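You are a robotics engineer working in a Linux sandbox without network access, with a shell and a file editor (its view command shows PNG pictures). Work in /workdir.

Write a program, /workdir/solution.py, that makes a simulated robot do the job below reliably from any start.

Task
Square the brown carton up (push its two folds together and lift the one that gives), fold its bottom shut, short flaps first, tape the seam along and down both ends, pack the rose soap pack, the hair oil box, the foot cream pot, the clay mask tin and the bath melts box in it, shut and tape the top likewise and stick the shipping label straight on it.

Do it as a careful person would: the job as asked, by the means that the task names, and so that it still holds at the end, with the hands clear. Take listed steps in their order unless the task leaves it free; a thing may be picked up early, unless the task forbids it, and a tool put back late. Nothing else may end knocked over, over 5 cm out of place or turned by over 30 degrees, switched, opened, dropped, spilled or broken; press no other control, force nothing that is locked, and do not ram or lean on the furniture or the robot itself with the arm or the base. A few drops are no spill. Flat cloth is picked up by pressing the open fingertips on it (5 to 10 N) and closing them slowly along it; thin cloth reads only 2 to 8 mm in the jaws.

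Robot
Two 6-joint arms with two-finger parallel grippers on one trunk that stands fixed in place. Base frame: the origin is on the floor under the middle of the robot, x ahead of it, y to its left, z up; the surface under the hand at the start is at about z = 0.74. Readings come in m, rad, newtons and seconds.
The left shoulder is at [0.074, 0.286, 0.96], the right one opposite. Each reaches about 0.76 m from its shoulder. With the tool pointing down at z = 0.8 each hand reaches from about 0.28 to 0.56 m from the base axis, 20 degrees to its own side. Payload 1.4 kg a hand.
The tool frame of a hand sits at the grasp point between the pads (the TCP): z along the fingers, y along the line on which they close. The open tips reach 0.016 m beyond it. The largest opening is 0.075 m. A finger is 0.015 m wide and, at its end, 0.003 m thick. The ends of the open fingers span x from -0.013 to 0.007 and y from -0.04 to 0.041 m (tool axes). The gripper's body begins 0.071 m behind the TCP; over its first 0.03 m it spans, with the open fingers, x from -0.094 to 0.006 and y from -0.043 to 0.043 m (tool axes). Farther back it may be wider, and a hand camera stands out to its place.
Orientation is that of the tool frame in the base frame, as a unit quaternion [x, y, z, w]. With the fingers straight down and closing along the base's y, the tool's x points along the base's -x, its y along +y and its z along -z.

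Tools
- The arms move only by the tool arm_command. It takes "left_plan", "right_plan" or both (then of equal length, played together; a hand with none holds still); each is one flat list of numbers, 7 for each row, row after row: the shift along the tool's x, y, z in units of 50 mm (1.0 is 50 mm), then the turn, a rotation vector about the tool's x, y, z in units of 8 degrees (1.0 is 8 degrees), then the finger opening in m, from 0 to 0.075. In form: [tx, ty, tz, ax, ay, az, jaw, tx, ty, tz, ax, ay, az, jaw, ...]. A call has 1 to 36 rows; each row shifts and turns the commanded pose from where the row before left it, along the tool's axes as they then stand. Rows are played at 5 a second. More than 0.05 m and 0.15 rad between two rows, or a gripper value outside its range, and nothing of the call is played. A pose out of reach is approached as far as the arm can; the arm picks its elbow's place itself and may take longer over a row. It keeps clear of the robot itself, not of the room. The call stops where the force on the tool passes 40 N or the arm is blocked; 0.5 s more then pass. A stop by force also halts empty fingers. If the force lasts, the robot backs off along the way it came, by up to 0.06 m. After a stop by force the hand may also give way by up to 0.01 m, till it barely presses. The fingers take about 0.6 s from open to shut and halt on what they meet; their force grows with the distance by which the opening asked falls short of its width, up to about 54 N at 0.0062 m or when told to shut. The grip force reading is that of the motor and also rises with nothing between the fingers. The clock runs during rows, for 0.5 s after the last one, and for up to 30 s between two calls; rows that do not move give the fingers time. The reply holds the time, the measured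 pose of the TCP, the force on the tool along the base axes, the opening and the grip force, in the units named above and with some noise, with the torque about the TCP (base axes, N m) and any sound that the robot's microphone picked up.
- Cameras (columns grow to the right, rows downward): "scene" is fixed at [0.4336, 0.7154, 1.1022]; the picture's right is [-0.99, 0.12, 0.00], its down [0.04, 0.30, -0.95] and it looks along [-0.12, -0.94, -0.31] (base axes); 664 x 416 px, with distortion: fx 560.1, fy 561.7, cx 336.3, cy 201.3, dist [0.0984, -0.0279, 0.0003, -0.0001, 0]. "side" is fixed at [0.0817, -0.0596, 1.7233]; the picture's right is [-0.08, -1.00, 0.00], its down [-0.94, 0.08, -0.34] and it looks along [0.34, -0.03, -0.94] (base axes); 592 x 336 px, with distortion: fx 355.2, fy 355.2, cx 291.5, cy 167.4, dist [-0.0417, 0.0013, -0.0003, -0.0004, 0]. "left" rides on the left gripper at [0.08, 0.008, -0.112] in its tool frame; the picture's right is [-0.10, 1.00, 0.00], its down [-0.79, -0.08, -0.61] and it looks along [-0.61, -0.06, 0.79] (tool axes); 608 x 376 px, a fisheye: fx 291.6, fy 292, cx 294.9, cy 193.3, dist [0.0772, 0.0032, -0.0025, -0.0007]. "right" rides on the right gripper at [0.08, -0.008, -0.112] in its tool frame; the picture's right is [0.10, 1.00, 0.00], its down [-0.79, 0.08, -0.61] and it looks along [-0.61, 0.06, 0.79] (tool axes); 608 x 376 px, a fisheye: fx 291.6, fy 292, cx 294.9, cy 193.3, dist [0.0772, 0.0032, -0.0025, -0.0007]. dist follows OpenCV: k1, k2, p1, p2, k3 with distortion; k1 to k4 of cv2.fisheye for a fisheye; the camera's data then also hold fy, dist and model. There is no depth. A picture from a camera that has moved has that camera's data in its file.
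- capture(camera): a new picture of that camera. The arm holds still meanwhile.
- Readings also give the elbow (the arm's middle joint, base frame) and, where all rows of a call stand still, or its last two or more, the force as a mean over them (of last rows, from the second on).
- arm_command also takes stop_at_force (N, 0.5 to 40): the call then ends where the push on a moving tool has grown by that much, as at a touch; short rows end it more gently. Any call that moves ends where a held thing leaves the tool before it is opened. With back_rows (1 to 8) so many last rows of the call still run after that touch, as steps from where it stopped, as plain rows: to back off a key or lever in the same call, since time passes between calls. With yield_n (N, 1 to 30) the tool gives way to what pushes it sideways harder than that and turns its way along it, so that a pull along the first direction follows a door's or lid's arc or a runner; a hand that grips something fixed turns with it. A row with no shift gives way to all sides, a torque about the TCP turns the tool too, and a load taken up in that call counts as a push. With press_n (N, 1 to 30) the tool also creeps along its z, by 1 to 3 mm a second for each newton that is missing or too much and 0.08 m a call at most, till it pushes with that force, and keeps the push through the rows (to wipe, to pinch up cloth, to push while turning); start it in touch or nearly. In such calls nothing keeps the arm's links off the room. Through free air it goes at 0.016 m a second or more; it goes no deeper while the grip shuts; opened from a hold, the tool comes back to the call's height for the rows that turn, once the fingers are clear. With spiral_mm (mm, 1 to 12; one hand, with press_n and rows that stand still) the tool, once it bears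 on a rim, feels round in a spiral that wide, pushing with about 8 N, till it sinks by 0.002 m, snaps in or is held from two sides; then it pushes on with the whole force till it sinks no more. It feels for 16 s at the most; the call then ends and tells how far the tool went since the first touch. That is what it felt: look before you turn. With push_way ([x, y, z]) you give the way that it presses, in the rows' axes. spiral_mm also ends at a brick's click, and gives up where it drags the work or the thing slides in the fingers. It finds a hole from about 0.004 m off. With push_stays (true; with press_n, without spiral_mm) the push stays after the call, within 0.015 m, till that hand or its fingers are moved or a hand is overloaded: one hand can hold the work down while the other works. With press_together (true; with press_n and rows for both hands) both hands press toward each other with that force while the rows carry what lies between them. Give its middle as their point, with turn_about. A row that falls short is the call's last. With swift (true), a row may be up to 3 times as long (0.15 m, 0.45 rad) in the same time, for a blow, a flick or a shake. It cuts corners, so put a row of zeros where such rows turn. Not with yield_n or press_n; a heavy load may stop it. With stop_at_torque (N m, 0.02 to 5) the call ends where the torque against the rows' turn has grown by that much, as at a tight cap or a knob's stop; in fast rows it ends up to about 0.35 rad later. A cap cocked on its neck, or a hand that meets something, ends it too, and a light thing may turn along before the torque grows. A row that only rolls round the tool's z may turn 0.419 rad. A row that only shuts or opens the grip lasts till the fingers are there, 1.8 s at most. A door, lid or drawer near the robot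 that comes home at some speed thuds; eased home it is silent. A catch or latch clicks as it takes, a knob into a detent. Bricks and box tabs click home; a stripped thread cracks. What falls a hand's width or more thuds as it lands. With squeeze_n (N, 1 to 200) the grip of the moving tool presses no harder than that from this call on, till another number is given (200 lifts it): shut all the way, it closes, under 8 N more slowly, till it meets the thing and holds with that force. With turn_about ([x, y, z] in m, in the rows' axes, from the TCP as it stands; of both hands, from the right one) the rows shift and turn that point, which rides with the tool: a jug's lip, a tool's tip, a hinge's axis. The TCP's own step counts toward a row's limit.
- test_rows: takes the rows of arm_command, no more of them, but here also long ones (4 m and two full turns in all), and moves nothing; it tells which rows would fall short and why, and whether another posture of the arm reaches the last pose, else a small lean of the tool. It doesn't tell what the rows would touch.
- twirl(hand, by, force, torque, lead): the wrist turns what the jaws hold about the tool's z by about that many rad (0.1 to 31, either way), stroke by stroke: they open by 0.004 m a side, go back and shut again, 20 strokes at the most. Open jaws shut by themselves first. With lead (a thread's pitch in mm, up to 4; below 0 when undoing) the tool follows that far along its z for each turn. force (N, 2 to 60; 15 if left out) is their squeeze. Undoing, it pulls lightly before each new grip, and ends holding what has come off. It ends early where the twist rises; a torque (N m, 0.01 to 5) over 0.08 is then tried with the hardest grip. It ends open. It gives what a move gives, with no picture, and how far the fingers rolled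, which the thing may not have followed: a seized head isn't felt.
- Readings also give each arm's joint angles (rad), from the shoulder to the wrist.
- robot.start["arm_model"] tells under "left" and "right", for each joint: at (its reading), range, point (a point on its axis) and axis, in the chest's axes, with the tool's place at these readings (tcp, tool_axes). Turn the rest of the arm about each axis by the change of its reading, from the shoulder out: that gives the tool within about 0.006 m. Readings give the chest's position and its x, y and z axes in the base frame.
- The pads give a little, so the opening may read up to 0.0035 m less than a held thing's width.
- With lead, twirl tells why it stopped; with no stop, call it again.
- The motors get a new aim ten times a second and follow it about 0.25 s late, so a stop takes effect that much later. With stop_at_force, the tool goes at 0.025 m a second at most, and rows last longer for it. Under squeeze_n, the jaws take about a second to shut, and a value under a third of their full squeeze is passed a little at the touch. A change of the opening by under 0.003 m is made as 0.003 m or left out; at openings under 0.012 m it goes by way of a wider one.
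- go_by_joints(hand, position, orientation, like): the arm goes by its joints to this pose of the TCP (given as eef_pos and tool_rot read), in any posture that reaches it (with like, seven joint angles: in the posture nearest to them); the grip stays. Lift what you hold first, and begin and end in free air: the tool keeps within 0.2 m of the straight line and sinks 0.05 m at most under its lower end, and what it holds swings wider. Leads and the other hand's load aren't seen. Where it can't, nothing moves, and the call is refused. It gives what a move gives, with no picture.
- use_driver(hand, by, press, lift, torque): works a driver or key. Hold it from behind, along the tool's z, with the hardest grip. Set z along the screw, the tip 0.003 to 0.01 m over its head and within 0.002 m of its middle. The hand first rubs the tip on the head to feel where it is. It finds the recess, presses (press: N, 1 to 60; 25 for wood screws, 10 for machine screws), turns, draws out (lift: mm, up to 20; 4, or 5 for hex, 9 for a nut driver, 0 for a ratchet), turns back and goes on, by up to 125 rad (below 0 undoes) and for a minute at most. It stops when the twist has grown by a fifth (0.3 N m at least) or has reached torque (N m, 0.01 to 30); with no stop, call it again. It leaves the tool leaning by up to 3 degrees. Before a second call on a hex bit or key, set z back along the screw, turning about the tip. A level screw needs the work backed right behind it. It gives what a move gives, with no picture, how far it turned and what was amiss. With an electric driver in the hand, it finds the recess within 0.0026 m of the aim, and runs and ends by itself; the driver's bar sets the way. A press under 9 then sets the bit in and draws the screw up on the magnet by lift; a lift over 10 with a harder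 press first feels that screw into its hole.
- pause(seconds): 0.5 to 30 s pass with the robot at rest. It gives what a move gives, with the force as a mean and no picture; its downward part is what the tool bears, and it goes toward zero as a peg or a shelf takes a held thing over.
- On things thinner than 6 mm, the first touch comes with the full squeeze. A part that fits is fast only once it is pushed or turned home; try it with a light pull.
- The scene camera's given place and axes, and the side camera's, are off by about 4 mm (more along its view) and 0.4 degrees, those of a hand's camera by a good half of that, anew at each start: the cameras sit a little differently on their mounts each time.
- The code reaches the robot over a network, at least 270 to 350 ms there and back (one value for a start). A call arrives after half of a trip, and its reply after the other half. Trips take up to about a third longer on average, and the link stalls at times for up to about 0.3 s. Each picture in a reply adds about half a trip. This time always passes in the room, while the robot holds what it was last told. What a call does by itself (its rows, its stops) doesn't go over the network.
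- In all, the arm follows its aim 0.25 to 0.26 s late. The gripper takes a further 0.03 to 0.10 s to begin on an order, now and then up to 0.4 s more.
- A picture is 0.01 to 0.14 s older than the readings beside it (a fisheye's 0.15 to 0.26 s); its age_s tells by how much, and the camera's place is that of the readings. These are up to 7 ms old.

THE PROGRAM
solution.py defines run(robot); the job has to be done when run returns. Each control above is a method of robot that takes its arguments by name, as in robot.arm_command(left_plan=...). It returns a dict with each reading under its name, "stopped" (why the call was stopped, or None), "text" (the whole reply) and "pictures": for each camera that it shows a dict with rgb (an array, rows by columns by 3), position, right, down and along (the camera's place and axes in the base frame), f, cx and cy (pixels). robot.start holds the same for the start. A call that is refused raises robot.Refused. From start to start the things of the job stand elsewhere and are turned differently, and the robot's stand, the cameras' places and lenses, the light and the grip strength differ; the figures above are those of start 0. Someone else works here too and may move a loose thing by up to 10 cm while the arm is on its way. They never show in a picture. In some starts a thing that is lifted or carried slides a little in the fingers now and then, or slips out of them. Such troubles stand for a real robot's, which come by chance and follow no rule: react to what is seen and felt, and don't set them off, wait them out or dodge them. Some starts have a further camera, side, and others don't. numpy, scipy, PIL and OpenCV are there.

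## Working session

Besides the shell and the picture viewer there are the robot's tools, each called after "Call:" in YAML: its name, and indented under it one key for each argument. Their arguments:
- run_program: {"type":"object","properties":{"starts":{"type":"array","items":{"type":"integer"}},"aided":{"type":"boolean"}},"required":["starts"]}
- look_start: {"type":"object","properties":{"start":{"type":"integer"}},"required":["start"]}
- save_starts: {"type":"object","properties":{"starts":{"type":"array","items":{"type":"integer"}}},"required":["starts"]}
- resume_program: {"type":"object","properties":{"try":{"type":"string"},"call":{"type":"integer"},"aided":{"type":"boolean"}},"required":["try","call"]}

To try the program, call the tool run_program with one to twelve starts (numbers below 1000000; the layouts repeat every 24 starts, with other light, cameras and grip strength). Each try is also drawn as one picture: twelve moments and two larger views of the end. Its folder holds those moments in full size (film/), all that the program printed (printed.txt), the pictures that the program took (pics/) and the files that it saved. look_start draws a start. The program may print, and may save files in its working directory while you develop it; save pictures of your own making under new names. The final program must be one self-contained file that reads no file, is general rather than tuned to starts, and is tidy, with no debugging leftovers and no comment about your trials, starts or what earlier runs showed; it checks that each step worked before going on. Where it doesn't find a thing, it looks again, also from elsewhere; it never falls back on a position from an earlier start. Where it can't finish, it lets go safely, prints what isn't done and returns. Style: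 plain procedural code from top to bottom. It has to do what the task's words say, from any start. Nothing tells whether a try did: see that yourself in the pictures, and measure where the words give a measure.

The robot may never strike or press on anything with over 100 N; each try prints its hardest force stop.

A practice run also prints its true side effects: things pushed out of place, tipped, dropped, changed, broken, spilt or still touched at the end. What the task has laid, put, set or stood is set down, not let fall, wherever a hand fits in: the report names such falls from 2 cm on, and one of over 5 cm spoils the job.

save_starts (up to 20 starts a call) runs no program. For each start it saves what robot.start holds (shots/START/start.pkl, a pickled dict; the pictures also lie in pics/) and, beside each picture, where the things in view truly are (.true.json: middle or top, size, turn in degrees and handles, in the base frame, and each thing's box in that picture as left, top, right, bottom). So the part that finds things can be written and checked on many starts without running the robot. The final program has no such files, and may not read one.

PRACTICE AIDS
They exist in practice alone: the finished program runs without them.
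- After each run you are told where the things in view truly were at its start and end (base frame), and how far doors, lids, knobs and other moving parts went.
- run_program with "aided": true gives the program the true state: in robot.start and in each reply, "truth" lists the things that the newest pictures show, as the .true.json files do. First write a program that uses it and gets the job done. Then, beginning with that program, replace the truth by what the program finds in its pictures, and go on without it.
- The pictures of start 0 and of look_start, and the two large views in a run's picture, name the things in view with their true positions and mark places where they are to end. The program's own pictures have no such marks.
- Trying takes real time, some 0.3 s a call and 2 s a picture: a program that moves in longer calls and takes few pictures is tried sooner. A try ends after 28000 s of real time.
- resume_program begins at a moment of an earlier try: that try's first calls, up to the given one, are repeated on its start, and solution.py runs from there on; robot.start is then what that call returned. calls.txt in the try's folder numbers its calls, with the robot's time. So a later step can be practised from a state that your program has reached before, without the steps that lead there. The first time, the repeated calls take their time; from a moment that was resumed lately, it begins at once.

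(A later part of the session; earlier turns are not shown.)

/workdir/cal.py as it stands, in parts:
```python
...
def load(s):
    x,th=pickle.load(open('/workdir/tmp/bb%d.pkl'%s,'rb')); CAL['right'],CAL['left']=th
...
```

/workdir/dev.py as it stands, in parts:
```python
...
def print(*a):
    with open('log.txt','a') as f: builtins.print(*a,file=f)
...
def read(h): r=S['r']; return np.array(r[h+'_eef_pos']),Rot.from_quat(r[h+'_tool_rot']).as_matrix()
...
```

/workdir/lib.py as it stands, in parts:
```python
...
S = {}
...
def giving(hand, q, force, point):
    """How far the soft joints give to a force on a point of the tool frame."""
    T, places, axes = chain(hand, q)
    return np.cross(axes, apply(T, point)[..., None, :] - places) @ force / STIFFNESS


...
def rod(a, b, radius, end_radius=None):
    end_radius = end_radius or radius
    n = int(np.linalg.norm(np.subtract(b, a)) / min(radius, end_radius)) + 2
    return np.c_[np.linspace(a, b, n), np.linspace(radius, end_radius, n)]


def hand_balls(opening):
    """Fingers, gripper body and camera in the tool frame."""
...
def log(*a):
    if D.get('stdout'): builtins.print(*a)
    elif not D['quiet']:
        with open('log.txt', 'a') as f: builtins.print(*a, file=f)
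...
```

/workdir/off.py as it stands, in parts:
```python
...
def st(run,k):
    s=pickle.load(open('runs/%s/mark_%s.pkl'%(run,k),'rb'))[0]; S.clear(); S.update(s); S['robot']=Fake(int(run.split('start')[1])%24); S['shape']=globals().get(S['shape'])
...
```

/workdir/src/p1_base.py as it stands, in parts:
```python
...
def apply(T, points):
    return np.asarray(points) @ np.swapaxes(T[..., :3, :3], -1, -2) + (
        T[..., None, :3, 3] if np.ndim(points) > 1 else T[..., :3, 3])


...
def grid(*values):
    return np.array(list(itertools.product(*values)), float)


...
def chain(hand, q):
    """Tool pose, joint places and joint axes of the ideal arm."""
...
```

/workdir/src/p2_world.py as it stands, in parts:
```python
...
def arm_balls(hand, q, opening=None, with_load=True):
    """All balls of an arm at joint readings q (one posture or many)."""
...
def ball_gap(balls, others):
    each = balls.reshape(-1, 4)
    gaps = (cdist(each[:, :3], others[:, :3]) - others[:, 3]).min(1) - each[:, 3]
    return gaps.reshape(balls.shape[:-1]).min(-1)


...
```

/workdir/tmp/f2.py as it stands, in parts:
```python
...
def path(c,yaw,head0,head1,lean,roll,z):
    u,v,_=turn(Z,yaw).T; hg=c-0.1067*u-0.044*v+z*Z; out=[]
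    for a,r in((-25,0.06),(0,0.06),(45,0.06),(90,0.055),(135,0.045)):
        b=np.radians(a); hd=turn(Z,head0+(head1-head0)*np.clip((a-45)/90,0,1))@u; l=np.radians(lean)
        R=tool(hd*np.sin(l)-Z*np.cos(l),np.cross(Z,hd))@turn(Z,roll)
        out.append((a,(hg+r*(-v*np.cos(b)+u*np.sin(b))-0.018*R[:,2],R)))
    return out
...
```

```bash
cd /workdir; cat src/p9d_tape.py;  grep -v "^travel\|roll \|calibrate\|held " runs/113_start90/log.txt | awk "/^== 14 /{p=1} p" | cut -c1-190 | head -60
```

```text
# ----------------------------------------------------------------------- taping
# The gun's frame lies in its roller: x points away from the handle and y to the roll's side.

GUN_GRIP = frame([-0.193, 0.0315, -0.008], pointing([sin(20), 0, -cos(20)], X))
ROLLER = 0.012
AT_WALL = HALF_LENGTH + BOARD + ROLLER
JOINT_LAG = np.radians([0.2, 0.3, 0.25, 0.9, 0.9, 0.3])


def gun_balls():
    return np.vstack([rod((-0.175, 0.0315, 0), (-0.28, 0.0315, 0), 0.018),
                      rod((0, 0, -0.018), (0, 0, 0.018), 0.012),
                      *[np.vstack([rod((-0.02, 0.015, z), (-0.06, 0.03, z), 0.02),
                                   np.c_[ring(-0.103, 0.06, z, 0.035, 0.035), np.full(10, 0.02)]])
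                        for z in (-0.01, 0.01)]])


def roller_at(s, z, slope, push=(0, 0)):
    """The right hand with the roller in the seam's plane and the handle rising to the left."""
    u, v = axes()
    R = np.c_[cos(slope) * u - sin(slope) * Z, cos(slope) * Z + sin(slope) * u, -v]
    point = at(s, 0, hinge_height() + 0.002 + z)
    return loaded("right", frame(point, R) @ S["gun grip"], push[0] * u + push[1] * Z, point)


def roller_place(push=(0, 0)):
    """Where the roller is: s, t and its height over the lid."""
    lid = flat(*S["places"]["carton"][:3], TABLE + hinge_height() + 0.002)
    return apply(inverse(lid), pushing_point("right", inverse(S["gun grip"])[:3, 3],
                                             push[0] * axes()[0] + push[1] * Z))


def handle_grip(place, over, rise=0.0):
    """The right hand on the lying gun's handle, for work with its camera over the roll."""
    T = flat(*place, GUN_HEIGHT + rise) @ GUN_GRIP
    if over:
        return T
    return reaching("right", apply(T, 0.016 * Z), T[:3, :3] @ turn(Z, 180))


def swung(place, angle, nearer=0.0, left=0.0, pivot=(-0.103, 0.06, 0)):
    """The gun's place when it is turned about its roll, or another of its points, and shifted."""
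    T = turned(flat(*place), apply(flat(*place), pivot), Z, angle)
    return np.r_[T[:2, 3] + [-nearer, left], place[2] + angle]


def within_reach(place):
    """The gun's place once the shutting jaws have turned it as far as the arm's reach asks."""
    places = [swung(place, angle, pivot=GUN_GRIP[:3, 3]) for angle in range(0, -33, -8)]
    poses = [[handle_grip(each, False, rise) for rise in (0, 0.09)] for each in places]
    return places[joints_for("right", np.array(poses))[1].min(1).clip(max=0.03).argmax()]


def grip_gun(over):
    def place():
        return S["places"]["gun"] if over else within_reach(S["places"]["gun"])

    for _ in range(3):
        approach(lambda: {"right": handle_grip(place(), over, 0.09)}, 0.06, "gun")
        T = handle_grip(place(), over)
        go("right", [shifted(T, -0.05 * T[:3, 2]), T], step=0.015)
        grip("right", 0.0)
        if 0.017 < width("right") < 0.026:
            return remember("gun", place())
        let_gun_go()
    raise Failed("the tape gun cannot be gripped")


def let_gun_go():
    S["load"] = None
    carry("right")
    grip("right", 0.06)
    slide("right", -0.055 * S["aim"]["right"][:3, 2])


def shift_gun(goal):
    """Slide the gun over the table to another place."""
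    S.setdefault("gun's own place", S["places"]["gun"])
    grip_gun(False)
    go("right", flat(*goal, 0.001) @ inverse(flat(*S["places"]["gun"])) @ S["aim"]["right"], step=0.012)
    remember("gun", goal)
    let_gun_go()


def gun_shift():
    """The least turn and shift after which the wrist can take the gun the right way round."""
    def taking(*how):
        place = swung(S["places"]["gun"], *how)
        return [handle_grip(place, True, rise) for rise in (0, 0.12)] + [handle_grip(place, False)]

    def has_room(how):
        T = flat(*swung(S["places"]["gun"], *how), GUN_HEIGHT)
        return (apply(T, [-0.11, 0.05, 0])[0] > S["edge"] + 0.06
                and block_gap(put(T, gun_balls()), all_but("gun")) > 0.04)

    options = grid(range(0, 71, 5), [0, 0.03, 0.06, 0.09], [0, 0.025, 0.05, 0.075, 0.1])
    options = [how for how in options if not any(how) or has_room(how)]
    return choose("right", taking, sorted(options, key=lambda how: how @ [1, 300, 400]),
                  0.06, ("gun", "table", "arm"), 0.012)[0]


def ready_gun():
    look_at("right", apply(flat(*S["places"]["gun"], TABLE), [-0.13, 0.04, 0]))
    see_thing("gun", "right")
    how = gun_shift()
    if any(how):
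        shift_gun(swung(S["places"]["gun"], *np.add(how, [3, 0, 0.004])))


def carry_gun(hold):
    S["gun grip"], S["load"] = hold, ("gun", "right", hold)
    carry("right", put(inverse(hold), gun_balls()), 3.9, apply(inverse(hold), [-0.12, 0.05, 0]))


def see_gun_in_hand():
    """Find how the gun sits in the fingers. Tells whether it is still there."""
    def shape(*slip):
        middle = frame(GUN_GRIP[:3, 3])
        T = pose("right") @ inverse(GUN_GRIP) @ middle @ nudge(np.array(slip)) @ inverse(middle)
        return moved(T @ frame(-GUN_HEIGHT * Z), gun_blocks(0, 0, 0))

    S["held"]["right"] = None
    pics = snaps(*HANDS)
    slip, share = max((fit(pics, shape, [0, 0, 0, 0, droop, 0], [0.008, 0.001, 0.005, 1.5, 6, 1.5],
                           all_but(), (12, 8, 5, 3, 2.5))[:2] for droop in (0, 8, -8)),
                      key=lambda each: each[1])
    carry_gun(inverse(shape(*slip)[2][0]) @ pose("right"))
    #D log("   in hand", slip, "%.2f" % share)
    return share > 0.25 and width("right") > 0.015


def take_gun():
    grip_gun(True)
    S.setdefault("gun's own place", S["places"]["gun"])
    del S["things"]["gun"]
    carry_gun(GUN_GRIP)
    slide("right", 0.1 * Z)
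    travel("right", roller_at(0.17, 0.02, 90))
    if not see_gun_in_hand():
        raise Failed("the tape gun does not sit right in the hand")


def put_gun_down(place):
    T = flat(*place, GUN_HEIGHT) @ S["gun grip"]
    travel("right", shifted(T, 0.09 * Z))
    go("right", shifted(T, 0.012 * Z))
    move(right=T, step=0.004)
    carry("right", S["held"]["right"])
    move(right=shifted(T, -0.001 * Z), step=0.004)
    #D show("laid")
    remember("gun", place)
    let_gun_go()


def roll(way, drift, aside=0.0):
    """Lead the roller through (s, z, slope, push to the right, push up), making up for its drift."""
    for s, z, slope, *push in way:
        for _ in range(3):
            T = flat(0, 0, S["places"]["carton"][2])
            goal = shifted(roller_at(s, z, slope, push), apply(T, drift + aside * Y))
            before, after = joints_for("right", np.array([S["aim"]["right"], goal]))[0]
            S["trim"]["right"] = (S["trim"]["right"] + 2 * (after - before)).clip(-JOINT_LAG, JOINT_LAG)
            done = move(right=goal, step=0.008)
            miss = ([s, aside, z] - roller_place(push)) * [push[0] == 0, 1, push[1] == 0]
            drift[:] = np.clip(drift + 0.6 * done * miss.clip(-0.01, 0.01), -0.015, 0.015)
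            #D log("   [%d] roll" % D["n"], int(s * 1000), int(z * 1000), int(slope), *push, "at", *np.round(1000 * roller_place(push)).astype(int), "dr", *np.round(1000 * drift).astype(int), "F", *np.round(force("right") @ T[:3, :3]).astype(int), "r", heard("rip"))
            if any(push) or np.abs(miss).max() < 0.004:
                break


def roll_on_wall(way, spots, drift, aside=0.0):
    """Press the roller on the right (way 1) or left (-1) wall at (z, slope, push)."""
    roll([(way * AT_WALL, z, slope, -way * push, 0) for z, slope, push in spots], drift, aside)


def follow_wall(way, push):
    """Take from the roller how far along the seam the carton stands."""
    s = roller_place((-way * push, 0))[0] - way * AT_WALL
    #D log("   wall is off by %.1f" % (1000 * s))
    values = S["places"]["carton"]
    expect(standing, *at(s, 0, 0)[:2], *values[2:])


def heard(sound):
    """How often a sound has been heard. Tape rips off the roll as it sticks, and snaps as it is cut."""
    return "".join(S["heard"]).count(sound)


def tape_leg():
    """How far down the end walls the roller goes: not as far as the tape of the other seam."""
    return 0.044 if S["lower"][0] else 0.056


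def lid_holder(s, along, across, twist, rise=0.0, push=None):
    """The shut left fingers on the far long flap, leaning away from the seam."""
    u, v = axes()
    z = along * u - across * v - Z
    return touch("left", at(s, 0.056, hinge_height() + 0.002 + rise),
                 turn(z, twist) @ pointing(z, -Z), (0.007, 0), push)


def choose_holder():
    """The gun's slope at the left end, and the way to hold the lid that leaves it most room."""
    options = grid([-0.02, -0.05, -0.085], [0.8, 1.3], [0.6, 1.0, 1.4], [0, -25, -50])
    q, room = joints_for("left", np.array([lid_holder(*how) for how in options]))
    left, found = arm_balls("left", q, 0.0), []
    room = np.minimum(0.2 * room, block_gap(left, all_but("carton")) + 0.005)
    for slope in (33, 24, 15):
        poses = np.array([roller_at(s, z, slope) for s, z in ((-0.085, 0.012), (-0.125, 0.012), (-0.125, -0.05))]
                         + [roller_at(-0.115, -0.05, 54)])
        right, spare = joints_for("right", poses)
        arm, laden = (arm_balls("right", right, with_load=load).reshape(-1, 4) for load in (False, True))
        score = np.min([room, ball_gap(left, laden), ball_gap(left, arm) - 0.02], 0)
        score = np.minimum(score, min(0.2 * spare.min(), block_gap(arm, ROBOT_FRAME) + 0.015, 0.025))
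        found.append((score.max(), slope, options[score.argmax()]))
    #D log("holder", [(round(float(a), 3), b, c) for a, b, c in found])
    return max(found, key=lambda each: each[0] + 0.0003 * each[1])[1:]


def hold_lid(how):
    """Press on the lid, and keep the fingertips from dragging the carton along."""
    travel("left", lid_holder(*how, 0.03), 0.0, exact=False)
    go("left", lid_holder(*how, 0.008))
    tip, shift = np.array([0.007, 0, 0.016]), np.zeros(3)
    for push in (6, 12, 18, 24, 24):
        move(left=shifted(lid_holder(*how, 0, -push * Z), shift), step=0.01)
        miss = apply(lid_holder(*how), tip) - pushing_point("left", tip, -0.8 * push * Z)
        shift += miss.clip(-0.006, 0.006) * [0.8, 0.8, 0]
        #D log("   held", push, np.round(1000 * miss @ turn(Z, S["places"]["carton"][2])), np.round(force("left"))); wall_truth()


def tape_right_wall(drift):
    """Start the tape low on the right wall and roll it up and over the edge."""
    low, before = -tape_leg(), heard("rip")
    go("right", [roller_at(AT_WALL + 0.03, -0.02, 97), roller_at(AT_WALL + 0.015, low, 97)])
    move(left=astride_seam(0, min(29, 18 * 0.11 / strain("left"))), step=0.012)
    #D log("   strain %.3f" % strain("left"))
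    for aside, push in ((0, 5.5), (0.007, 7), (-0.007, 7)):
        roll([(AT_WALL + 0.008, low, 97, 0, 0), (AT_WALL + 0.002, low, 97, 0, 0)], drift, aside)
        roll_on_wall(1, [(low, 97, 3)] + [(z, 97, push) for z in np.linspace(low, -0.008, 5)], drift, aside)
        roll_on_wall(1, [(-0.008, 97, 3)], drift, aside)
        follow_wall(1, 3)
        if heard("rip") > before:
            roll_on_wall(1, [(0.001, 96, 2)], drift)
            roll([(AT_WALL - 0.002, 0.016, 94, 0, 0), (0.086, 0.017, 90, 0, 0), (0.086, ROLLER, 90, 0, -3)], drift)
            return
        roll([(AT_WALL + 0.008, -0.008, 97, 0, 0)], drift)
    move(right=roller_at(AT_WALL + 0.03, 0.03, 90))
    raise Failed("the tape does not stick")


def tape_left_wall(slope, drift):
    """Roll the tape over the left edge and down the wall. Tells whether it has stuck there."""
    low = -tape_leg()
    roll([(s, ROLLER, slope, 0, -push) for s, push in ((-0.092, 6), (-0.1, 5))], drift)
    roll([(-AT_WALL - 0.004, 0.01, slope, 0, 0), (-AT_WALL - 0.004, -0.014, slope, 0, 0)], drift)
    roll_on_wall(-1, [(-0.014, slope, 3)], drift)
    follow_wall(-1, 3)
    roll_on_wall(-1, [(-0.014, slope, 5.5), (-0.022, slope, 5.5)], drift)
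    before = heard("rip")
    roll_on_wall(-1, [(z, slope, 5.5) for z in np.linspace(-0.03, low, 3)], drift)
    for aside in (-0.008, 0.008):
        if heard("rip") == before:
            follow_wall(-1, 5.5)
            roll([(-AT_WALL - 0.004, low + 0.016, slope, 0, 0)], drift, aside)
            roll_on_wall(-1, [(low + rise, slope, 7) for rise in (0.016, 0.008, -0.003)], drift, aside)
    return heard("rip") > before


def roll_on_lid(places, slopes, drift):
    for s, slope in zip(places, np.linspace(*slopes, len(places))):
        roll([(s, ROLLER, slope, 0, -6)], drift)
        if roller_place((0, -6))[2] < 0:
            move(right=roller_at(s, 0.06, slope))
            raise Failed("the roller has run off the lid")


def lay_tape():
    """Lay one strip from the right wall to the left one and cut it. Tells whether all of it has stuck."""
    drift = np.zeros(3)
    tape_right_wall(drift)
    cuts, rips = heard("snap"), heard("rip")
    roll_on_lid(np.linspace(0.086, 0.02, 6), (89, 78), drift)
    #D show("half"); wall_truth()
    slope, how = choose_holder()
    move(left=[astride_seam(0.01), astride_seam(0.04, s=-0.095)])
    park("left")
    roll_on_lid(np.linspace(0.01, -0.085, 10), (74, slope), drift)
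    whole = heard("snap") == cuts and heard("rip") >= rips + 5
    #D mark("end"); wall_truth()
    hold_lid(how)
    whole &= tape_left_wall(slope, drift)
    cut_tape(drift)
    S["jaw"]["left"] = 0.01
    move(left=[lid_holder(*how, 0.005), shifted(lid_holder(*how, 0.02), -0.03 * lid_holder(*how)[:3, 2])])
    park("left")
    move(right=[roller_at(-AT_WALL - 0.014, 0.0, 45), roller_at(-AT_WALL - 0.005, 0.1, 60)], step=0.012)
    return whole


def cut_tape(drift):
    """Tip the gun forward till its blade cuts the tape, and take it off the wall."""
    before = heard("snap")
    for slope in (36, 44, 50, 55, 60, 65):
        if heard("snap") == before:
            roll_on_wall(-1, [(0.004 - tape_leg(), slope, 4)], drift)
    #D wall_truth()
    roll([(-AT_WALL - 0.012, 0.01 - tape_leg(), 45, 0, 0)], drift)


def tape_seam():
    if not S["taped"]:
        before = S["places"]["carton"][:2]
        hold_seam()
        if astray() and np.linalg.norm(S["places"]["carton"][:2] - before) > 0.02:
            raise Failed("the carton has been moved")
        ready_gun()
        #D mark("ready")
        take_gun()
        S["taped"] = lay_tape()
        see_gun_in_hand()
        put_gun_down(S["places"]["gun"])
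    #D log("   whole", S["taped"]); inspect_ends()
    seam = at(0, 0, hinge_height())
    look_at("left", seam)
    see_shut("left")
    S["taped"] = S["taped"] and (tape_shows(snaps("left")) or tape_shows(other_views(seam, 0.28)))
    if not S["taped"]:
        raise Failed("the tape does not hold the seam")


def put_gun_back():
    see_thing("gun", "right")
    for _ in range(2):
        if np.linalg.norm((S["places"]["gun"] - S["gun's own place"]) * [1, 1, 0.002]) > 0.02:
            shift_gun(S["gun's own place"])
            see_thing("gun", "right")


== 14 at call 683 t=1325 fold the long top flaps
[687] astride t=1340 | l 400 -165 842 F 0 0 18 w69.7 | r 417 -289 956 F 2 0 0 w0.0
   seen [  0.441  -0.249 -63.374  91.204  89.308  92.668  90.652  85.649] 0.80 err 1 1 yaw -0.4 sh 89 fT=88
choose right viewing [ 0.  0. 35.] ease 0.030
   seen gun [ 0.609 -0.639 16.212] edges 0.62 err 150 -11 yaw -0.8
choose right taking [0.    0.    0.025] ease 0.014
   seen gun [ 0.608 -0.635 16.627] edges 0.69 err 149 -7 yaw -0.4
== ready15 at call 706 t=1366 
   seen gun [ 0.611 -0.609 18.819] edges 0.72 err 150 -5 yaw -0.2
   in hand [ 0.002 -0.     0.    -0.362  0.057  1.186] 0.63
   strain 0.104
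   wall is off by 2.7
[743] half t=1426 | l 397 -159 834 F 0 0 24 w69.7 | r 448 -257 1050 F 3 0 3 w21.8
holder [(0.01, 33, array([ -0.085,   1.3  ,   1.   , -50.   ])), (0.013, 24, array([ -0.085,   1.3  ,   0.6  , -25.   ])), (-0.017, 15, array([-0.02,  1.3 ,  0.6 ,  0.  ]))]
== end15 at call 755 t=1453 
   CLOSE arms -0.001
   [768] right hand out of reach, approached as far as the arm can: row 1 (row 1: the arm would meet the other arm; short by 0.006 m and 0.035 rad)
   [770] right hand out of reach, approached as far as the arm can: row 1 (row 1: the arm would meet the other arm; short by 0.017 m and 0.017 rad)
   CLOSE arms -0.001
   [772] right hand out of reach, approached as far as the arm can: row 1 (row 1: the arm would meet the other arm; short by 0.006 m and 0.035 rad)
   [774] right hand out of reach, approached as far as the arm can: row 1 (row 1: the arm would meet the other arm; short by 0.01 m and 0.035 rad)
   [776] right hand out of reach, approached as far as the arm can: row 1 (row 1: the arm would meet the other arm; short by 0.017 m and 0.017 rad)
   CLOSE arms -0.001
   [778] right hand out of reach, approached as far as the arm can: row 1 (row 1: the arm would meet the other arm; short by 0.006 m and 0.035 rad)
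   [780] right hand out of reach, approached as far as the arm can: row 1 (row 1: the arm would meet the other arm; short by 0.013 m and 0.035 rad)
   CLOSE arms 0.004
   [782] right hand out of reach, approached as far as the arm can: row 1 (row 1: the arm would meet the other arm; short by 0.005 m and 0.035 rad)
   [784] right hand out of reach, approached as far as the arm can: row 1 (row 1: the arm would meet the other arm; short by 0.008 m and 0.035 rad)
   [786] right hand out of reach, approached as far as the arm can: row 1 (row 1: the arm would meet the other arm; short by 0.011 m and 0.035 rad)
   [788] right hand out of reach, approached as far as the arm can: row 1 (row 1: the arm would meet the other arm; short by 0.016 m and 0.07 rad)
   CLOSE arms 0.004
   [790] right hand out of reach, approached as far as the arm can: row 1 (row 1: the arm would meet the other arm; short by 0.006 m and 0.035 rad)
   [792] right hand out of reach, approached as far as the arm can: row 1 (row 1: the arm would meet the other arm; short by 0.01 m and 0.052 rad)
   [794] right hand out of reach, approached as far as the arm can: row 1 (row 1: the arm would meet the other arm; short by 0.014 m and 0.07 rad)
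   CLOSE arms 0.004
   [796] right hand out of reach, approached as far as the arm can: row 1 (row 1: the arm would meet the other arm; short by 0.006 m and 0.035 rad)
   [798] right hand out of reach, approached as far as the arm can: row 1 (row 1: the arm would meet the other arm; short by 0.009 m and 0.07 rad)
   [800] right hand out of reach, approached as far as the arm can: row 1 (row 1: the arm would meet the other arm; short by 0.013 m and 0.105 rad)
   wall is off by 23.1
   wall is off by 51.0
   UNREACHABLE left [38. 83. 13. 43. 40.  9.] -0.44
TROUBLE [822] a place is out of reach of the left arm
   [823] right hand out of reach, approached as far as the arm can: row 27 (row 27: the arm can't take that pose from this posture; short by 0.017 m and 0.052 rad)
[831] laid t=1574 | l 460 -137 840 F -2 1 22 w0.0 | r 416 -641 761 F -4 4 5 w21.8
   seen [  0.498  -0.313 -70.26   89.513  71.797  90.     74.417  90.409] 0.17 err 34 -118 yaw 7.7 sh 89
   searched [  0.462  -0.187 -78.962  90.123  73.659  89.759  89.395  82.346] 0.83 err 1 -3 yaw -1.0 sh 89
[841] astride t=1611 | l 443 -96 843 F 0 0 18 w70.4 | r 246 -419 1027 F 1 -1 0 w59.8
   seen [  0.462  -0.186 -78.333  89.26   74.21   89.759  90.259  80.803] 0.81 err 1 -2 yaw -0.3 sh 89
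choose right viewing [ 0.  0. 35.] ease 0.030
   seen gun [ 0.608 -0.618 16.933] edges 0.55 err 148 -10 yaw -1.1
   seen gun [ 0.608 -0.619 16.893] edges 0.55 err 148 -11 yaw -1.1
   seen gun [ 0.608 -0.619 16.817] 0.55 err 148 -11 yaw -1.2
choose right taking [0. 0. 0.] ease 0.016
== ready15 at call 851 t=1619 
   seen gun [ 0.61  -0.618 16.667] edges 0.74 err 150 -10 yaw -1.3
   in hand [ 0.002  0.     0.002 -0.463 -0.172  1.256] 0.64
   strain 0.093
   wall is off by -0.1
[892] half t=1685 | l 437 -92 835 F 0 -1 26 w70.4 | r 473 -194 1049 F -2 -3 2 w21.8
holder [(-0.077, 33, array([-0.085,  1.3  ,  1.   ,  0.   ])), (-0.078, 24, array([-0.085,  1.3  ,  0.6  ,  0.   ])), (-0.047, 15, array([-0.085,  1.3  ,  0.6  ,  0.   ]))]
```

```bash
cd /workdir; cat src/p2_world.py; cat > g90.py <<'E'
from off import *
import os
for run in sorted(glob.glob('runs/11[13]_start*')):
  run=run[5:]
  for k in (5,15):
    if not os.path.exists('runs/%s/mark_end%d.pkl'%(run,k)) or not os.path.exists('runs/%s/moves.pkl'%run): continue
    st(run,'end%d'%k); n0=pickle.load(open('runs/%s/mark_end%d.pkl'%(run,k),'rb'))[1]['n']
    if run=='113_start90' and k==15: n0=755
    M=pickle.load(open('runs/%s/moves.pkl'%run,'rb'))
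    last={}; rows=[]
    for n,h,p,trim,q,w,_ in M:
        if n<=n0 or n>n0+45: continue
        last[h]=(p[-1]+trim+giving(h,p[-1],*w),q)
        if h=='left' and rows: break
        if h=='right' and 'left' in last:
            R=[arm_balls('right',x,0.02,with_load=False) for x in last['right']]; L=[arm_balls('left',x,0.0) for x in last['left']]
            rows.append((n,*[float(ball_gap(r,l).min()) for r in R for l in L]))
    rows=np.array(rows)
    txt=open('runs/%s/log.txt'%run).read()
    hl=[l for l in txt.splitlines() if l.startswith('holder')]
    print(run,k,np.round(S['places']['carton'][:3],2),'cc,ca,ac,aa',np.round(1000*rows[:,1:].min(0)),txt.count('meet the other arm'), [float(x) for x in re.findall(r'\((-?[\d.]+), \d',hl[0 if k==5 else -1])])
    if run=='113_start90' and k==15: print(np.c_[rows[:,0],np.round(1000*rows[:,1:])][:12])
E
OMP_NUM_THREADS=1 python3 g90.py
```

```text
# -------------------------------------------------------- shapes and clearance
# The robot and what it holds are balls (x, y, z, radius), and the things of the
# room are blocks (frame, half sizes, whether round).

HALF_LENGTH, HALF_WIDTH, HALF_HEIGHT = 0.105, 0.075, 0.048
FLAP, BOARD = 0.075, 0.0035
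WALLS = ("near", "right", "far", "left")
ROBOT_FRAME = [(frame([0, 0, 0.78]), np.array([0.158, 0.45, 0.103]), False)]
SHOULDERS = [(frame([0, y, 0.98]), np.array([0.105, 0.06, 0.1]), False) for y in (-0.29, 0.29)]


def block(x, y, z, T=np.eye(4), is_round=False):
    """The block that spans three ranges in a frame."""
    spans = np.array([x, y, z], float)
    return T @ frame(spans.mean(1)), np.abs(spans[:, 1] - spans[:, 0]) / 2, is_round


def moved(T, blocks):
    return [(T @ F, half, is_round) for F, half, is_round in blocks]


def carton_blocks(shear=90, upper=(0, 0, 0, 0), lower=(0, 0, 0, 0)):
    """Walls and flaps about the carton's middle: x along it, z through the tube."""
    slant = np.array([cos(shear), sin(shear), 0])
    a, b = HALF_LENGTH * X, HALF_WIDTH * slant
    blocks = []
    for k, (middle, along) in enumerate(((-b, X), (a, slant), (b, -X), (-a, -slant))):
        inward = np.cross(Z, along)
        wall = frame(middle - BOARD / 2 * inward, np.c_[along, inward, Z])
        half = (HALF_LENGTH, HALF_WIDTH)[k % 2]
        hinge = HALF_HEIGHT - 0.004 * (k % 2)
        thick = (-BOARD / 2, BOARD / 2)
        blocks.append(block((-half, half), thick, (-hinge, hinge), wall))
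        half -= 0.003 * (k % 2)
        for up, angles in ((1, upper), (-1, lower)):
            fold = wall @ frame(up * hinge * Z, turn(X, -up * angles[k]))
            blocks.append(block((-half, half), thick, (0, up * FLAP), fold))
    return blocks


def rod(a, b, radius, end_radius=None):
    end_radius = end_radius or radius
    n = int(np.linalg.norm(np.subtract(b, a)) / min(radius, end_radius)) + 2
    return np.c_[np.linspace(a, b, n), np.linspace(radius, end_radius, n)]


def hand_balls(opening):
    """Fingers, gripper body and camera in the tool frame."""
    finger = np.vstack([rod((0, 0, 0.011), (0, 0.012, -0.055), 0.007, 0.014),
                        rod((-0.002, 0, 0.011), (-0.042, 0.008, -0.04), 0.007, 0.014),
                        rod((-0.042, 0.01, -0.045), (-0.08, 0.014, -0.06), 0.014),
                        rod((-0.02, 0.012, -0.055), (-0.04, 0.012, -0.055), 0.015)])
    finger[:, 1] += opening / 2
    body = [rod((-0.074, y, -0.083), (-0.014, y, -0.083), 0.023)
            for y in (-0.025, 0, 0.025)]
    return np.vstack([finger, finger * [1, -1, 1, 1], *body,
                      rod((-0.044, 0, -0.11), (-0.044, 0, -0.18), 0.038),
                      rod((0, 0, -0.125), (0.07, 0, -0.122), 0.011),
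                      [[0.085, 0, -0.119, 0.022]]])


def put(T, balls):
    places = apply(T, balls[:, :3])
    return np.concatenate([places, np.broadcast_to(balls[:, 3:], places[..., :1].shape)], -1)


def arm_balls(hand, q, opening=None, with_load=True):
    """All balls of an arm at joint readings q (one posture or many)."""
    T, places = true_chain(hand, q)
    own = hand_balls(max(S["jaw"][hand], width(hand)) if opening is None else opening)
    if with_load and S["held"][hand] is not None:
        own = np.vstack([own, S["held"][hand]])
    t = np.linspace(0, 1, 7)[:, None]
    links = np.concatenate([places[..., [k], :] * (1 - t) + places[..., [k + 1], :] * t
                            for k in (1, 2, 3)], -2)
    links = np.concatenate([links, np.full(links[..., :1].shape, 0.047)], -1)
    motor = np.concatenate([places[..., 5:, :], np.full(places[..., 5:, :1].shape, 0.033)], -1)
    return np.concatenate([put(T, own), links, motor], -2)


def block_gap(balls, blocks):
    gap = np.full(balls.shape[:-2], 1.0)
    for T, half, is_round in blocks:
        local = np.abs((balls[..., :3] - T[:3, 3]) @ T[:3, :3])
        if is_round:
            local[..., 0], local[..., 1] = np.hypot(local[..., 0], local[..., 1]), 0
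        out = local - half
        away = np.linalg.norm(np.maximum(out, 0), axis=-1) + np.minimum(out.max(-1), 0)
        gap = np.minimum(gap, (away - balls[..., 3]).min(-1))
    return gap


def ball_gap(balls, others):
    each = balls.reshape(-1, 4)
    gaps = (cdist(each[:, :3], others[:, :3]) - others[:, 3]).min(1) - each[:, 3]
    return gaps.reshape(balls.shape[:-1]).min(-1)


def clearance(hand, q, opening=None, skip=()):
    """The gap between an arm and all that is not named in skip."""
    balls = arm_balls(hand, q, opening)
    blocks = [b for name, some in S["things"].items() if name not in skip for b in some]
    gap = block_gap(balls, blocks + ROBOT_FRAME + S["room"])
    camera_as_read = put(chain(hand, q)[0], np.array([[0.085, 0, -0.119, 0.025]]))
    gap = np.minimum(gap, block_gap(camera_as_read, ROBOT_FRAME + SHOULDERS))
    if "table" not in skip:
        gap = np.minimum(gap, (balls[..., 2] - balls[..., 3]).min(-1) - TABLE)
    if "arm" not in skip:
        gap = np.minimum(gap, ball_gap(balls, arm_balls(OTHER[hand], joints(OTHER[hand]))) - 0.02)
    return gap


def ease(hand, poses, opening=None, skip=()):
    """How comfortable each pose is, in metres of clearance or of reach."""
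    q, room = joints_for(hand, np.asarray(poses))
    return np.minimum(room * 0.1, clearance(hand, q, opening, skip))


def choose(hand, poses_of, options, opening=None, skip=(), enough=0.015):
    """The first option whose poses are all comfortable, or else the best one."""
    best, chosen = -np.inf, None
    for option in options:
        poses = np.array(poses_of(*option))
        if joints_for(hand, poses)[1].min() * 0.1 <= best:
            continue
        score = ease(hand, poses, opening, skip).min()
        if score > best + 0.001:
            best, chosen = score, tuple(option)
        if best >= enough:
            break
    #D log("choose", hand, poses_of.__name__, np.array(chosen), "ease %.3f" % best)
    return chosen, best


111_start55 5 [  0.39  -0.2  -56.82] cc,ca,ac,aa [47. 48. 45. 46.] 0 [0.025, 0.025, 0.025]
111_start55 15 [  0.43  -0.25 -60.92] cc,ca,ac,aa [41. 43. 42. 43.] 0 [0.025, 0.024, -0.017]
111_start57 5 [  0.41  -0.16 -54.02] cc,ca,ac,aa [47. 48. 48. 49.] 0 [0.025, 0.025, 0.025]
111_start57 15 [  0.43  -0.2  -64.52] cc,ca,ac,aa [27. 28. 26. 28.] 0 [-0.001, 0.018, -0.021]
111_start64 5 [  0.38  -0.14 -56.55] cc,ca,ac,aa [41. 44. 39. 42.] 0 [0.014, 0.018, 0.018]
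111_start64 15 [  0.42  -0.18 -63.08] cc,ca,ac,aa [22. 26. 23. 27.] 0 [0.005, 0.015, -0.017]
111_start67 5 [  0.44  -0.22 -58.56] cc,ca,ac,aa [31. 35. 23. 27.] 0 [0.008, 0.005, 0.02]
111_start68 5 [  0.42  -0.17 -56.18] cc,ca,ac,aa [31. 33. 34. 35.] 0 [0.012, 0.013, 0.018]
111_start68 15 [  0.41  -0.2  -61.92] cc,ca,ac,aa [25. 28. 28. 31.] 0 [0.007, 0.013, -0.015]
111_start70 5 [  0.41  -0.23 -51.77] cc,ca,ac,aa [47. 50. 48. 51.] 0 [0.025, 0.025, 0.025]
111_start72 5 [  0.38  -0.17 -58.5 ] cc,ca,ac,aa [42. 45. 38. 41.] 0 [0.025, 0.025, 0.024]
111_start73 5 [  0.47  -0.16 -57.66] cc,ca,ac,aa [12. 19. 12. 18.] 0 [-0.014, -0.01, 0.007]
111_start73 15 [  0.45  -0.21 -60.34] cc,ca,ac,aa [28. 34. 29. 35.] 0 [0.011, 0.02, -0.019]
111_start80 5 [  0.38  -0.17 -56.76] cc,ca,ac,aa [32. 34. 32. 33.] 0 [0.025, 0.025, 0.025]
111_start80 15 [  0.4   -0.2  -61.76] cc,ca,ac,aa [28. 32. 29. 33.] 0 [0.018, 0.003, -0.016]
111_start82 5 [  0.38  -0.16 -54.21] cc,ca,ac,aa [37. 39. 36. 38.] 0 [0.025, 0.025, 0.025]
111_start82 15 [  0.42  -0.23 -61.41] cc,ca,ac,aa [37. 38. 39. 40.] 0 [0.025, 0.013, -0.019]
111_start84 5 [  0.38  -0.16 -59.61] cc,ca,ac,aa [21. 23. 22. 25.] 0 [0.006, 0.011, 0.013]
111_start84 15 [  0.41  -0.23 -60.74] cc,ca,ac,aa [37. 38. 36. 37.] 0 [0.019, 0.001, -0.015]
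111_start87 5 [  0.38  -0.17 -58.3 ] cc,ca,ac,aa [47. 48. 47. 50.] 0 [0.025, 0.025, 0.023]
111_start87 15 [  0.42  -0.19 -61.89] cc,ca,ac,aa [39. 40. 40. 41.] 0 [0.023, 0.013, -0.019]
113_start74 5 [  0.44  -0.21 -55.52] cc,ca,ac,aa [38. 39. 42. 43.] 3 [0.025, 0.023, 0.025]
113_start74 15 [  0.45  -0.25 -59.7 ] cc,ca,ac,aa [29. 30. 31. 33.] 3 [0.018, 0.017, -0.02]
113_start75 5 [  0.39  -0.17 -53.94] cc,ca,ac,aa [40. 41. 39. 40.] 0 [0.025, 0.025, 0.025]
113_start75 15 [  0.41  -0.19 -61.94] cc,ca,ac,aa [29. 33. 29. 33.] 0 [0.018, 0.007, -0.019]
113_start76 5 [  0.38  -0.2  -57.35] cc,ca,ac,aa [46. 46. 45. 46.] 0 [0.025, 0.025, 0.025]
113_start76 15 [  0.42  -0.25 -62.68] cc,ca,ac,aa [30. 35. 31. 36.] 0 [0.016, 0.02, -0.02]
113_start77 5 [  0.42  -0.2  -56.39] cc,ca,ac,aa [38. 41. 42. 42.] 0 [0.025, 0.025, 0.025]
113_start77 15 [  0.43  -0.25 -61.7 ] cc,ca,ac,aa [27. 29. 29. 31.] 0 [0.016, 0.016, -0.015]
113_start78 5 [  0.46  -0.18 -54.09] cc,ca,ac,aa [33. 33. 38. 41.] 4 [0.021, 0.017, 0.025]
113_start83 5 [  0.39  -0.15 -54.61] cc,ca,ac,aa [40. 41. 37. 39.] 0 [0.025, 0.025, 0.025]
113_start83 15 [  0.42  -0.2  -63.23] cc,ca,ac,aa [31. 37. 31. 37.] 0 [0.015, 0.023, -0.019]
113_start85 5 [  0.39  -0.18 -56.17] cc,ca,ac,aa [46. 47. 45. 46.] 0 [0.025, 0.025, 0.025]
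113_start85 15 [  0.43  -0.22 -62.41] cc,ca,ac,aa [27. 28. 30. 32.] 0 [0.011, 0.018, -0.019]
113_start86 5 [  0.38  -0.16 -56.33] cc,ca,ac,aa [46. 48. 40. 43.] 0 [0.025, 0.025, 0.022]
113_start86 15 [  0.41  -0.26 -61.58] cc,ca,ac,aa [42. 43. 41. 43.] 0 [0.025, 0.009, -0.017]
113_start89 5 [  0.37  -0.22 -54.14] cc,ca,ac,aa [40. 44. 41. 46.] 0 [0.025, 0.025, 0.025]
113_start89 15 [  0.42  -0.26 -54.13] cc,ca,ac,aa [39. 45. 41. 46.] 0 [0.016, -0.002, -0.018]
113_start90 5 [  0.4   -0.21 -54.12] cc,ca,ac,aa [42. 45. 41. 44.] 22 [0.025, 0.025, 0.025]
113_start90 15 [  0.46  -0.19 -78.33] cc,ca,ac,aa [16. 19. 27. 30.] 22 [-0.077, -0.078, -0.047]
[[766.  24.  27.  31.  34.]
 [767.  22.  25.  28.  31.]
 [768.  16.  19.  27.  30.]
 [770.  16.  19.  27.  30.]
 [772.  16.  19.  27.  30.]
 [774.  16.  19.  27.  31.]
 [776.  16.  19.  28.  31.]
 [778.  16.  19.  28.  31.]
 [780.  16.  19.  28.  31.]
 [782.  21.  23.  29.  32.]
 [784.  21.  23.  29.  33.]
 [786.  21.  23.  30.  33.]]
113_start93 5 [  0.39  -0.17 -51.53] cc,ca,ac,aa [47. 48. 48. 48.] 0 [0.025, 0.025, 0.025]
113_start93 15 [  0.4   -0.2  -60.17] cc,ca,ac,aa [41. 43. 43. 45.] 0 [0.021, 0.003, -0.016]
```

```bash
cd /workdir; grep -h -B2 "meet the other" runs/113_start7[48]/log.txt | cut -c1-150 | head -24; cat > g90.py <<'E'
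from off import *
import os
nb=len(hand_balls(0.0)); 
nf=(nb-1-len(rod((0, 0, -0.125), (0.07, 0, -0.122), 0.011))-len(rod((-0.044, 0, -0.11), (-0.044, 0, -0.18), 0.038))-3*len(rod((-0.074, 0, -0.083), (-0.014, 0, -0.083), 0.023)))
names=['fin']*nf+['body']*(3*len(rod((-0.074, 0, -0.083), (-0.014, 0, -0.083), 0.023)))+['neck']*len(rod((-0.044, 0, -0.11), (-0.044, 0, -0.18), 0.038))+['brk']*len(rod((0, 0, -0.125), (0.07, 0, -0.122), 0.011))+['cam']+['up']*7+['fore']*7+['l3']*7+['mot']*1
names=np.array(names); kinds=['fin','body','neck','brk','cam','up','fore','l3','mot']
best={}; out=[]
for run in sorted(glob.glob('runs/1[01]*_start*')):
  run=run[5:]
  for k in (5,15):
    if not os.path.exists('runs/%s/mark_end%d.pkl'%(run,k)) or not os.path.exists('runs/%s/moves.pkl'%run): continue
    st(run,'end%d'%k); n0=pickle.load(open('runs/%s/mark_end%d.pkl'%(run,k),'rb'))[1]['n']
    if run=='113_start90' and k==15: n0=755
    M=pickle.load(open('runs/%s/moves.pkl'%run,'rb')); txt=open('runs/%s/log.txt'%run).read()
    bad={int(x) for x in re.findall(r'\[(\d+)\][^\n]*meet the other',txt)}
    last={}; rows=[]
    for n,h,p,trim,q,w,_ in M or []:
        if n<=n0 or n>n0+45: continue
        last[h]=(p[-1]+trim+giving(h,p[-1],*w),q)
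        if h=='left' and rows: break
        if h=='right' and 'left' in last:
            r=arm_balls('right',last['right'][0],0.02,with_load=False); l=arm_balls('left',last['left'][1],0.0)
            G=cdist(r[:,:3],l[:,:3])-r[:,3:]-l[:,3]
            g={(a,b):G[names==a][:,names==b].min() for a in kinds for b in kinds}
            rows.append(n)
            if n in bad: out.append((run,n,g))
            else:
                for key,v in g.items():
                    if v<best.get(key,(1,))[0]: best[key]=(v,run)
for run,n,g in out[:1]+out[7:8]+out[-1:]:
    print(run,n,[(k,round(1000*v),round(1000*best[k][0])) for k,v in sorted(g.items(),key=lambda kv:kv[1])[:12]])
E
OMP_NUM_THREADS=1 python3 g90.py; grep -n "def true_chain" -A22 src/p1_base.py
```

```text
   [855] roll -92 12 33 0 -6 at -95 3 13 dr -6 5 0 F 3 -2 2 r 33
   [856] roll -100 12 33 0 -5 at -100 2 13 dr -5 4 0 F 2 -2 2 r 33
   [857] right hand out of reach, approached as far as the arm can: row 3 (row 3: the arm would meet the other arm; short by 0.006 m and 0.035 rad)
   [859] right hand out of reach, approached as far as the arm can: row 1 (row 1: the arm would meet the other arm; short by 0.009 m and 0.052 rad)
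   [860] roll -124 10 33 0 0 at -137 4 -9 dr 1 1 6 F 0 -1 -3 r 33
   [861] right hand out of reach, approached as far as the arm can: row 1 (row 1: the arm would meet the other arm; short by 0.011 m and 0.052 rad)
--
   [320] roll -92 12 33 0 -6 at -94 1 16 dr -6 4 -3 F 3 -2 2 r 14
   [321] roll -100 12 33 0 -5 at -101 1 16 dr -6 4 -3 F 3 -2 1 r 14
   [322] right hand out of reach, approached as far as the arm can: row 3 (row 3: the arm would meet the other arm; short by 0.006 m and 0.035 rad)
   [324] right hand out of reach, approached as far as the arm can: row 1 (row 1: the arm would meet the other arm; short by 0.008 m and 0.052 rad)
   [325] roll -124 10 33 0 0 at -137 0 -13 dr 0 3 3 F 1 0 -3 r 14
   [326] right hand out of reach, approached as far as the arm can: row 1 (row 1: the arm would meet the other arm; short by 0.015 m and 0.07 rad)
   [327] roll -124 10 33 0 0 at -143 0 -19 dr 0 3 3 F -1 0 -3 r 14
   [328] right hand out of reach, approached as far as the arm can: row 1 (row 1: the arm would meet the other arm; short by 0.016 m and 0.052 rad)
110_start65 896 [(('fin', 'fore'), 30, 13), (('fin', 'up'), 34, 28), (('body', 'up'), 45, 19), (('body', 'fore'), 45, 19), (('neck', 'up'), 69, 35), (('neck', 'fore'), 69, 51), (('mot', 'up'), 108, 23), (('mot', 'fore'), 108, 54), (('l3', 'up'), 108, 35), (('l3', 'fore'), 108, 75), (('fin', 'l3'), 116, 42), (('brk', 'fore'), 132, 119)]
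113_start74 861 [(('fin', 'fore'), 34, 13), (('fin', 'up'), 38, 28), (('body', 'up'), 46, 19), (('body', 'fore'), 46, 19), (('neck', 'fore'), 75, 51), (('neck', 'up'), 76, 35), (('fin', 'l3'), 99, 42), (('l3', 'up'), 106, 35), (('l3', 'fore'), 106, 75), (('mot', 'up'), 114, 23), (('mot', 'fore'), 114, 54), (('fin', 'cam'), 125, 36)]
113_start90 800 [(('fin', 'fore'), 23, 13), (('fin', 'up'), 29, 28), (('body', 'fore'), 33, 19), (('body', 'up'), 33, 19), (('neck', 'up'), 58, 35), (('neck', 'fore'), 58, 51), (('mot', 'up'), 78, 23), (('mot', 'fore'), 79, 54), (('l3', 'up'), 81, 35), (('l3', 'fore'), 85, 75), (('fin', 'l3'), 99, 42), (('fin', 'cam'), 102, 36)]
201:def true_chain(hand, q, fault=None):
202-    """Where the tool, the joints and the wrist's motor truly are at these readings."""
203-    fault = S["fault"][hand] if fault is None else fault
204-    T, places, axes = chain(hand, q + joint_error(hand, q, fault))
205-    places[..., 5, :] += 0.055 * SIDE[hand] * axes[..., 4, :]
206-    base = footing(hand, fault)
207-    return base @ T, apply(base, places)
208-
209-
210-def joints_for(hand, T):
211-    """The readings at which the tool truly has a pose, and the room left (rad)."""
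212-    fault = S["fault"][hand]
213-    true, spare = solve_arm(hand, inverse(footing(hand, fault)) @ T)
214-    q = true - joint_error(hand, true, fault)
215-    low, high = np.minimum(q, true) - LOWEST, HIGHEST - np.maximum(q, true)
216-    return q, np.minimum(np.minimum(low, high).min(-1), 10 * spare - 0.05)
217-
218-
219-def giving(hand, q, force, point):
220-    """How far the soft joints give to a force on a point of the tool frame."""
221-    T, places, axes = chain(hand, q)
222-    return np.cross(axes, apply(T, point)[..., None, :] - places) @ force / STIFFNESS
223-
```

```bash
cd /workdir; cat > g90.py <<'E'
from off import *
import os
acc=[];ref=[]
for run in sorted(glob.glob('runs/1[01]*_start*')):
  run=run[5:]
  for k in (5,15):
    if not os.path.exists('runs/%s/mark_end%d.pkl'%(run,k)) or not os.path.exists('runs/%s/moves.pkl'%run): continue
    st(run,'end%d'%k); n0=pickle.load(open('runs/%s/mark_end%d.pkl'%(run,k),'rb'))[1]['n']
    if run=='113_start90' and k==15: n0=755
    M=pickle.load(open('runs/%s/moves.pkl'%run,'rb')); txt=open('runs/%s/log.txt'%run).read()
    bad={int(x) for x in re.findall(r'\[(\d+)\][^\n]*meet the other',txt)}
    last={}; rows=[]
    for n,h,p,trim,q,w,_ in M or []:
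        if n<=n0 or n>n0+45: continue
        last[h]=(p[-1]+trim+giving(h,p[-1],*w),q)
        if h=='left' and rows: break
        if h=='right' and 'left' in last:
            rows.append(n)
            (ref if n in bad else acc).append((run,n,last['right'][0],*last['left'],last['right'][1]))
pickle.dump((acc,ref),open('tmp/meet.pkl','wb'))
print(len(acc),len(ref),{r[0] for r in ref})
for li,name in ((3,'left cmd'),(4,'left actual')):
    def data(rows):
        TR=chain('right',np.array([r[2] for r in rows]))[0]; P=chain('left',np.array([r[li] for r in rows]))[1]
        t=np.linspace(0,1,11)[:,None]
        L=np.concatenate([P[:,[k]]*(1-t)+P[:,[k+1]]*t for k in (1,2,3)],1)
        G=grid(np.arange(-0.1,0.101,0.01),[-0.02,0,0.02],np.arange(-0.16,0.021,0.01))
        return np.linalg.norm(apply(TR,G)[:,:,None]-L[:,None],axis=-1),G
    A,G=data(acc); R,_=data(ref)
    # capsule on a link, single ball on the right hand
    for lo,hi,nm in ((0,11,'up'),(11,22,'fore'),(10,11,'elbow'),(11,15,'fore start')):
        a=A[...,lo:hi].min(-1); r=R[...,lo:hi].min(-1)
        thr=r.max(0); wrong=(a<thr).sum(0); i=wrong.argmin(); print(name,nm,G[i].round(2),'thr %.3f'%thr[i],'accepted inside',wrong[i],'amin %.3f'%a[:,i].min(),'rmin %.3f'%r[:,i].min())
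E
OMP_NUM_THREADS=1 python3 g90.py; sed -n 150,200p src/p1_base.py
```

```text
1161 29 {'110_start65', '113_start90', '113_start78', '113_start74'}
left cmd up [-0.1   0.02 -0.04] thr 0.077 accepted inside 62 amin 0.056 rmin 0.054
left cmd fore [-0.08  0.02  0.  ] thr 0.055 accepted inside 24 amin 0.037 rmin 0.032
left cmd elbow [-0.1   0.02 -0.07] thr 0.092 accepted inside 14 amin 0.081 rmin 0.065
left cmd fore start [-0.08  0.02  0.  ] thr 0.055 accepted inside 11 amin 0.037 rmin 0.032
left actual up [-0.1   0.02 -0.05] thr 0.083 accepted inside 60 amin 0.063 rmin 0.060
left actual fore [-0.1   0.02 -0.05] thr 0.078 accepted inside 23 amin 0.060 rmin 0.053
left actual elbow [-0.1   0.02 -0.08] thr 0.099 accepted inside 7 amin 0.087 rmin 0.072
left actual fore start [-0.1   0.02 -0.01] thr 0.051 accepted inside 17 amin 0.036 rmin 0.030
        R = R @ turn(axis, angles[..., k])
    return frame(p, R) @ FLANGE, np.stack(places, -2), np.stack(axes, -2)


def solve_arm(hand, T):
    """Joint angles of the ideal arm for a pose, and the stretch to spare."""
    side = SIDE[hand]
    x, z = T[..., :3, 0], T[..., :3, 2]
    wrist = (T @ inverse(FLANGE))[..., :3, 3] - arm_base(hand)
    out = unit(wrist * [1, 1, 0])
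    pitch = np.arctan2(-z[..., 2], (z * out).sum(-1))
    pitch = np.where(pitch < -2, pitch + 2 * np.pi, pitch)
    swing = np.arcsin(np.clip((z * np.cross(Z, out)).sum(-1), -1, 1))
    down = -np.sin(pitch)[..., None] * out - np.cos(pitch)[..., None] * Z
    roll = np.arctan2((np.cross(down, x) * z).sum(-1), (down * x).sum(-1))
    r = (wrist * out).sum(-1) - 0.02 - 0.074 * np.cos(pitch)
    h = wrist[..., 2] + 0.074 * np.sin(pitch)
    upper, fore = 0.264, np.hypot(0.245, 0.06)
    bend = np.arccos(np.clip(
        (r * r + h * h - upper ** 2 - fore ** 2) / (2 * upper * fore), -1, 1))
    shoulder = np.arctan2(r, h) - np.arctan2(
        fore * np.sin(bend), upper + fore * np.cos(bend))
    elbow = bend + np.arctan2(0.06, 0.245)
    q = np.stack([-side * np.arctan2(out[..., 1], out[..., 0]), shoulder, elbow,
                  pitch - shoulder - elbow + np.pi / 2, np.pi / 2 + side * swing,
                  -side * roll], -1)
    return q, upper + fore - np.hypot(r, h)


def joint_error(hand, q, fault):
    """How far the joints truly are from their readings: offset, sag and play."""
    T, places, axes = chain(hand, q)
    lumps = np.concatenate([(places[..., 1:4, :] + places[..., 2:5, :]) / 2,
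                            places[..., 4:5, :],
                            apply(T, [[-0.03, 0, -0.09]])], -2)
    weights = 9.81 * np.triu(np.ones((5, 5))) * [1.4, 1.0, 0.45, 0.4, 0.7]
    lever = weights @ lumps - weights.sum(1)[:, None] * places[..., 1:, :]
    torque = (np.cross(Z, lever) * axes[..., 1:, :]).sum(-1)
    error = np.zeros(np.shape(q)) + fault[:6]
    error[..., 1:] += fault[18:23] * torque + fault[23:28] * np.tanh(torque / 0.05)
    return np.radians(error)


def footing(hand, fault):
    """How the arm truly stands. Its readings are about right low in front of it."""
    trusted = frame([0.46, 0.29 * SIDE[hand], 0.78], pointing(-Z, -X))
    q = solve_arm(hand, trusted)[0]
    tool = chain(hand, q + joint_error(hand, q, fault))[0]
    return frame(trusted[:3, 3]) @ nudge(fault[6:12]) @ frame(-tool[:3, 3])
```

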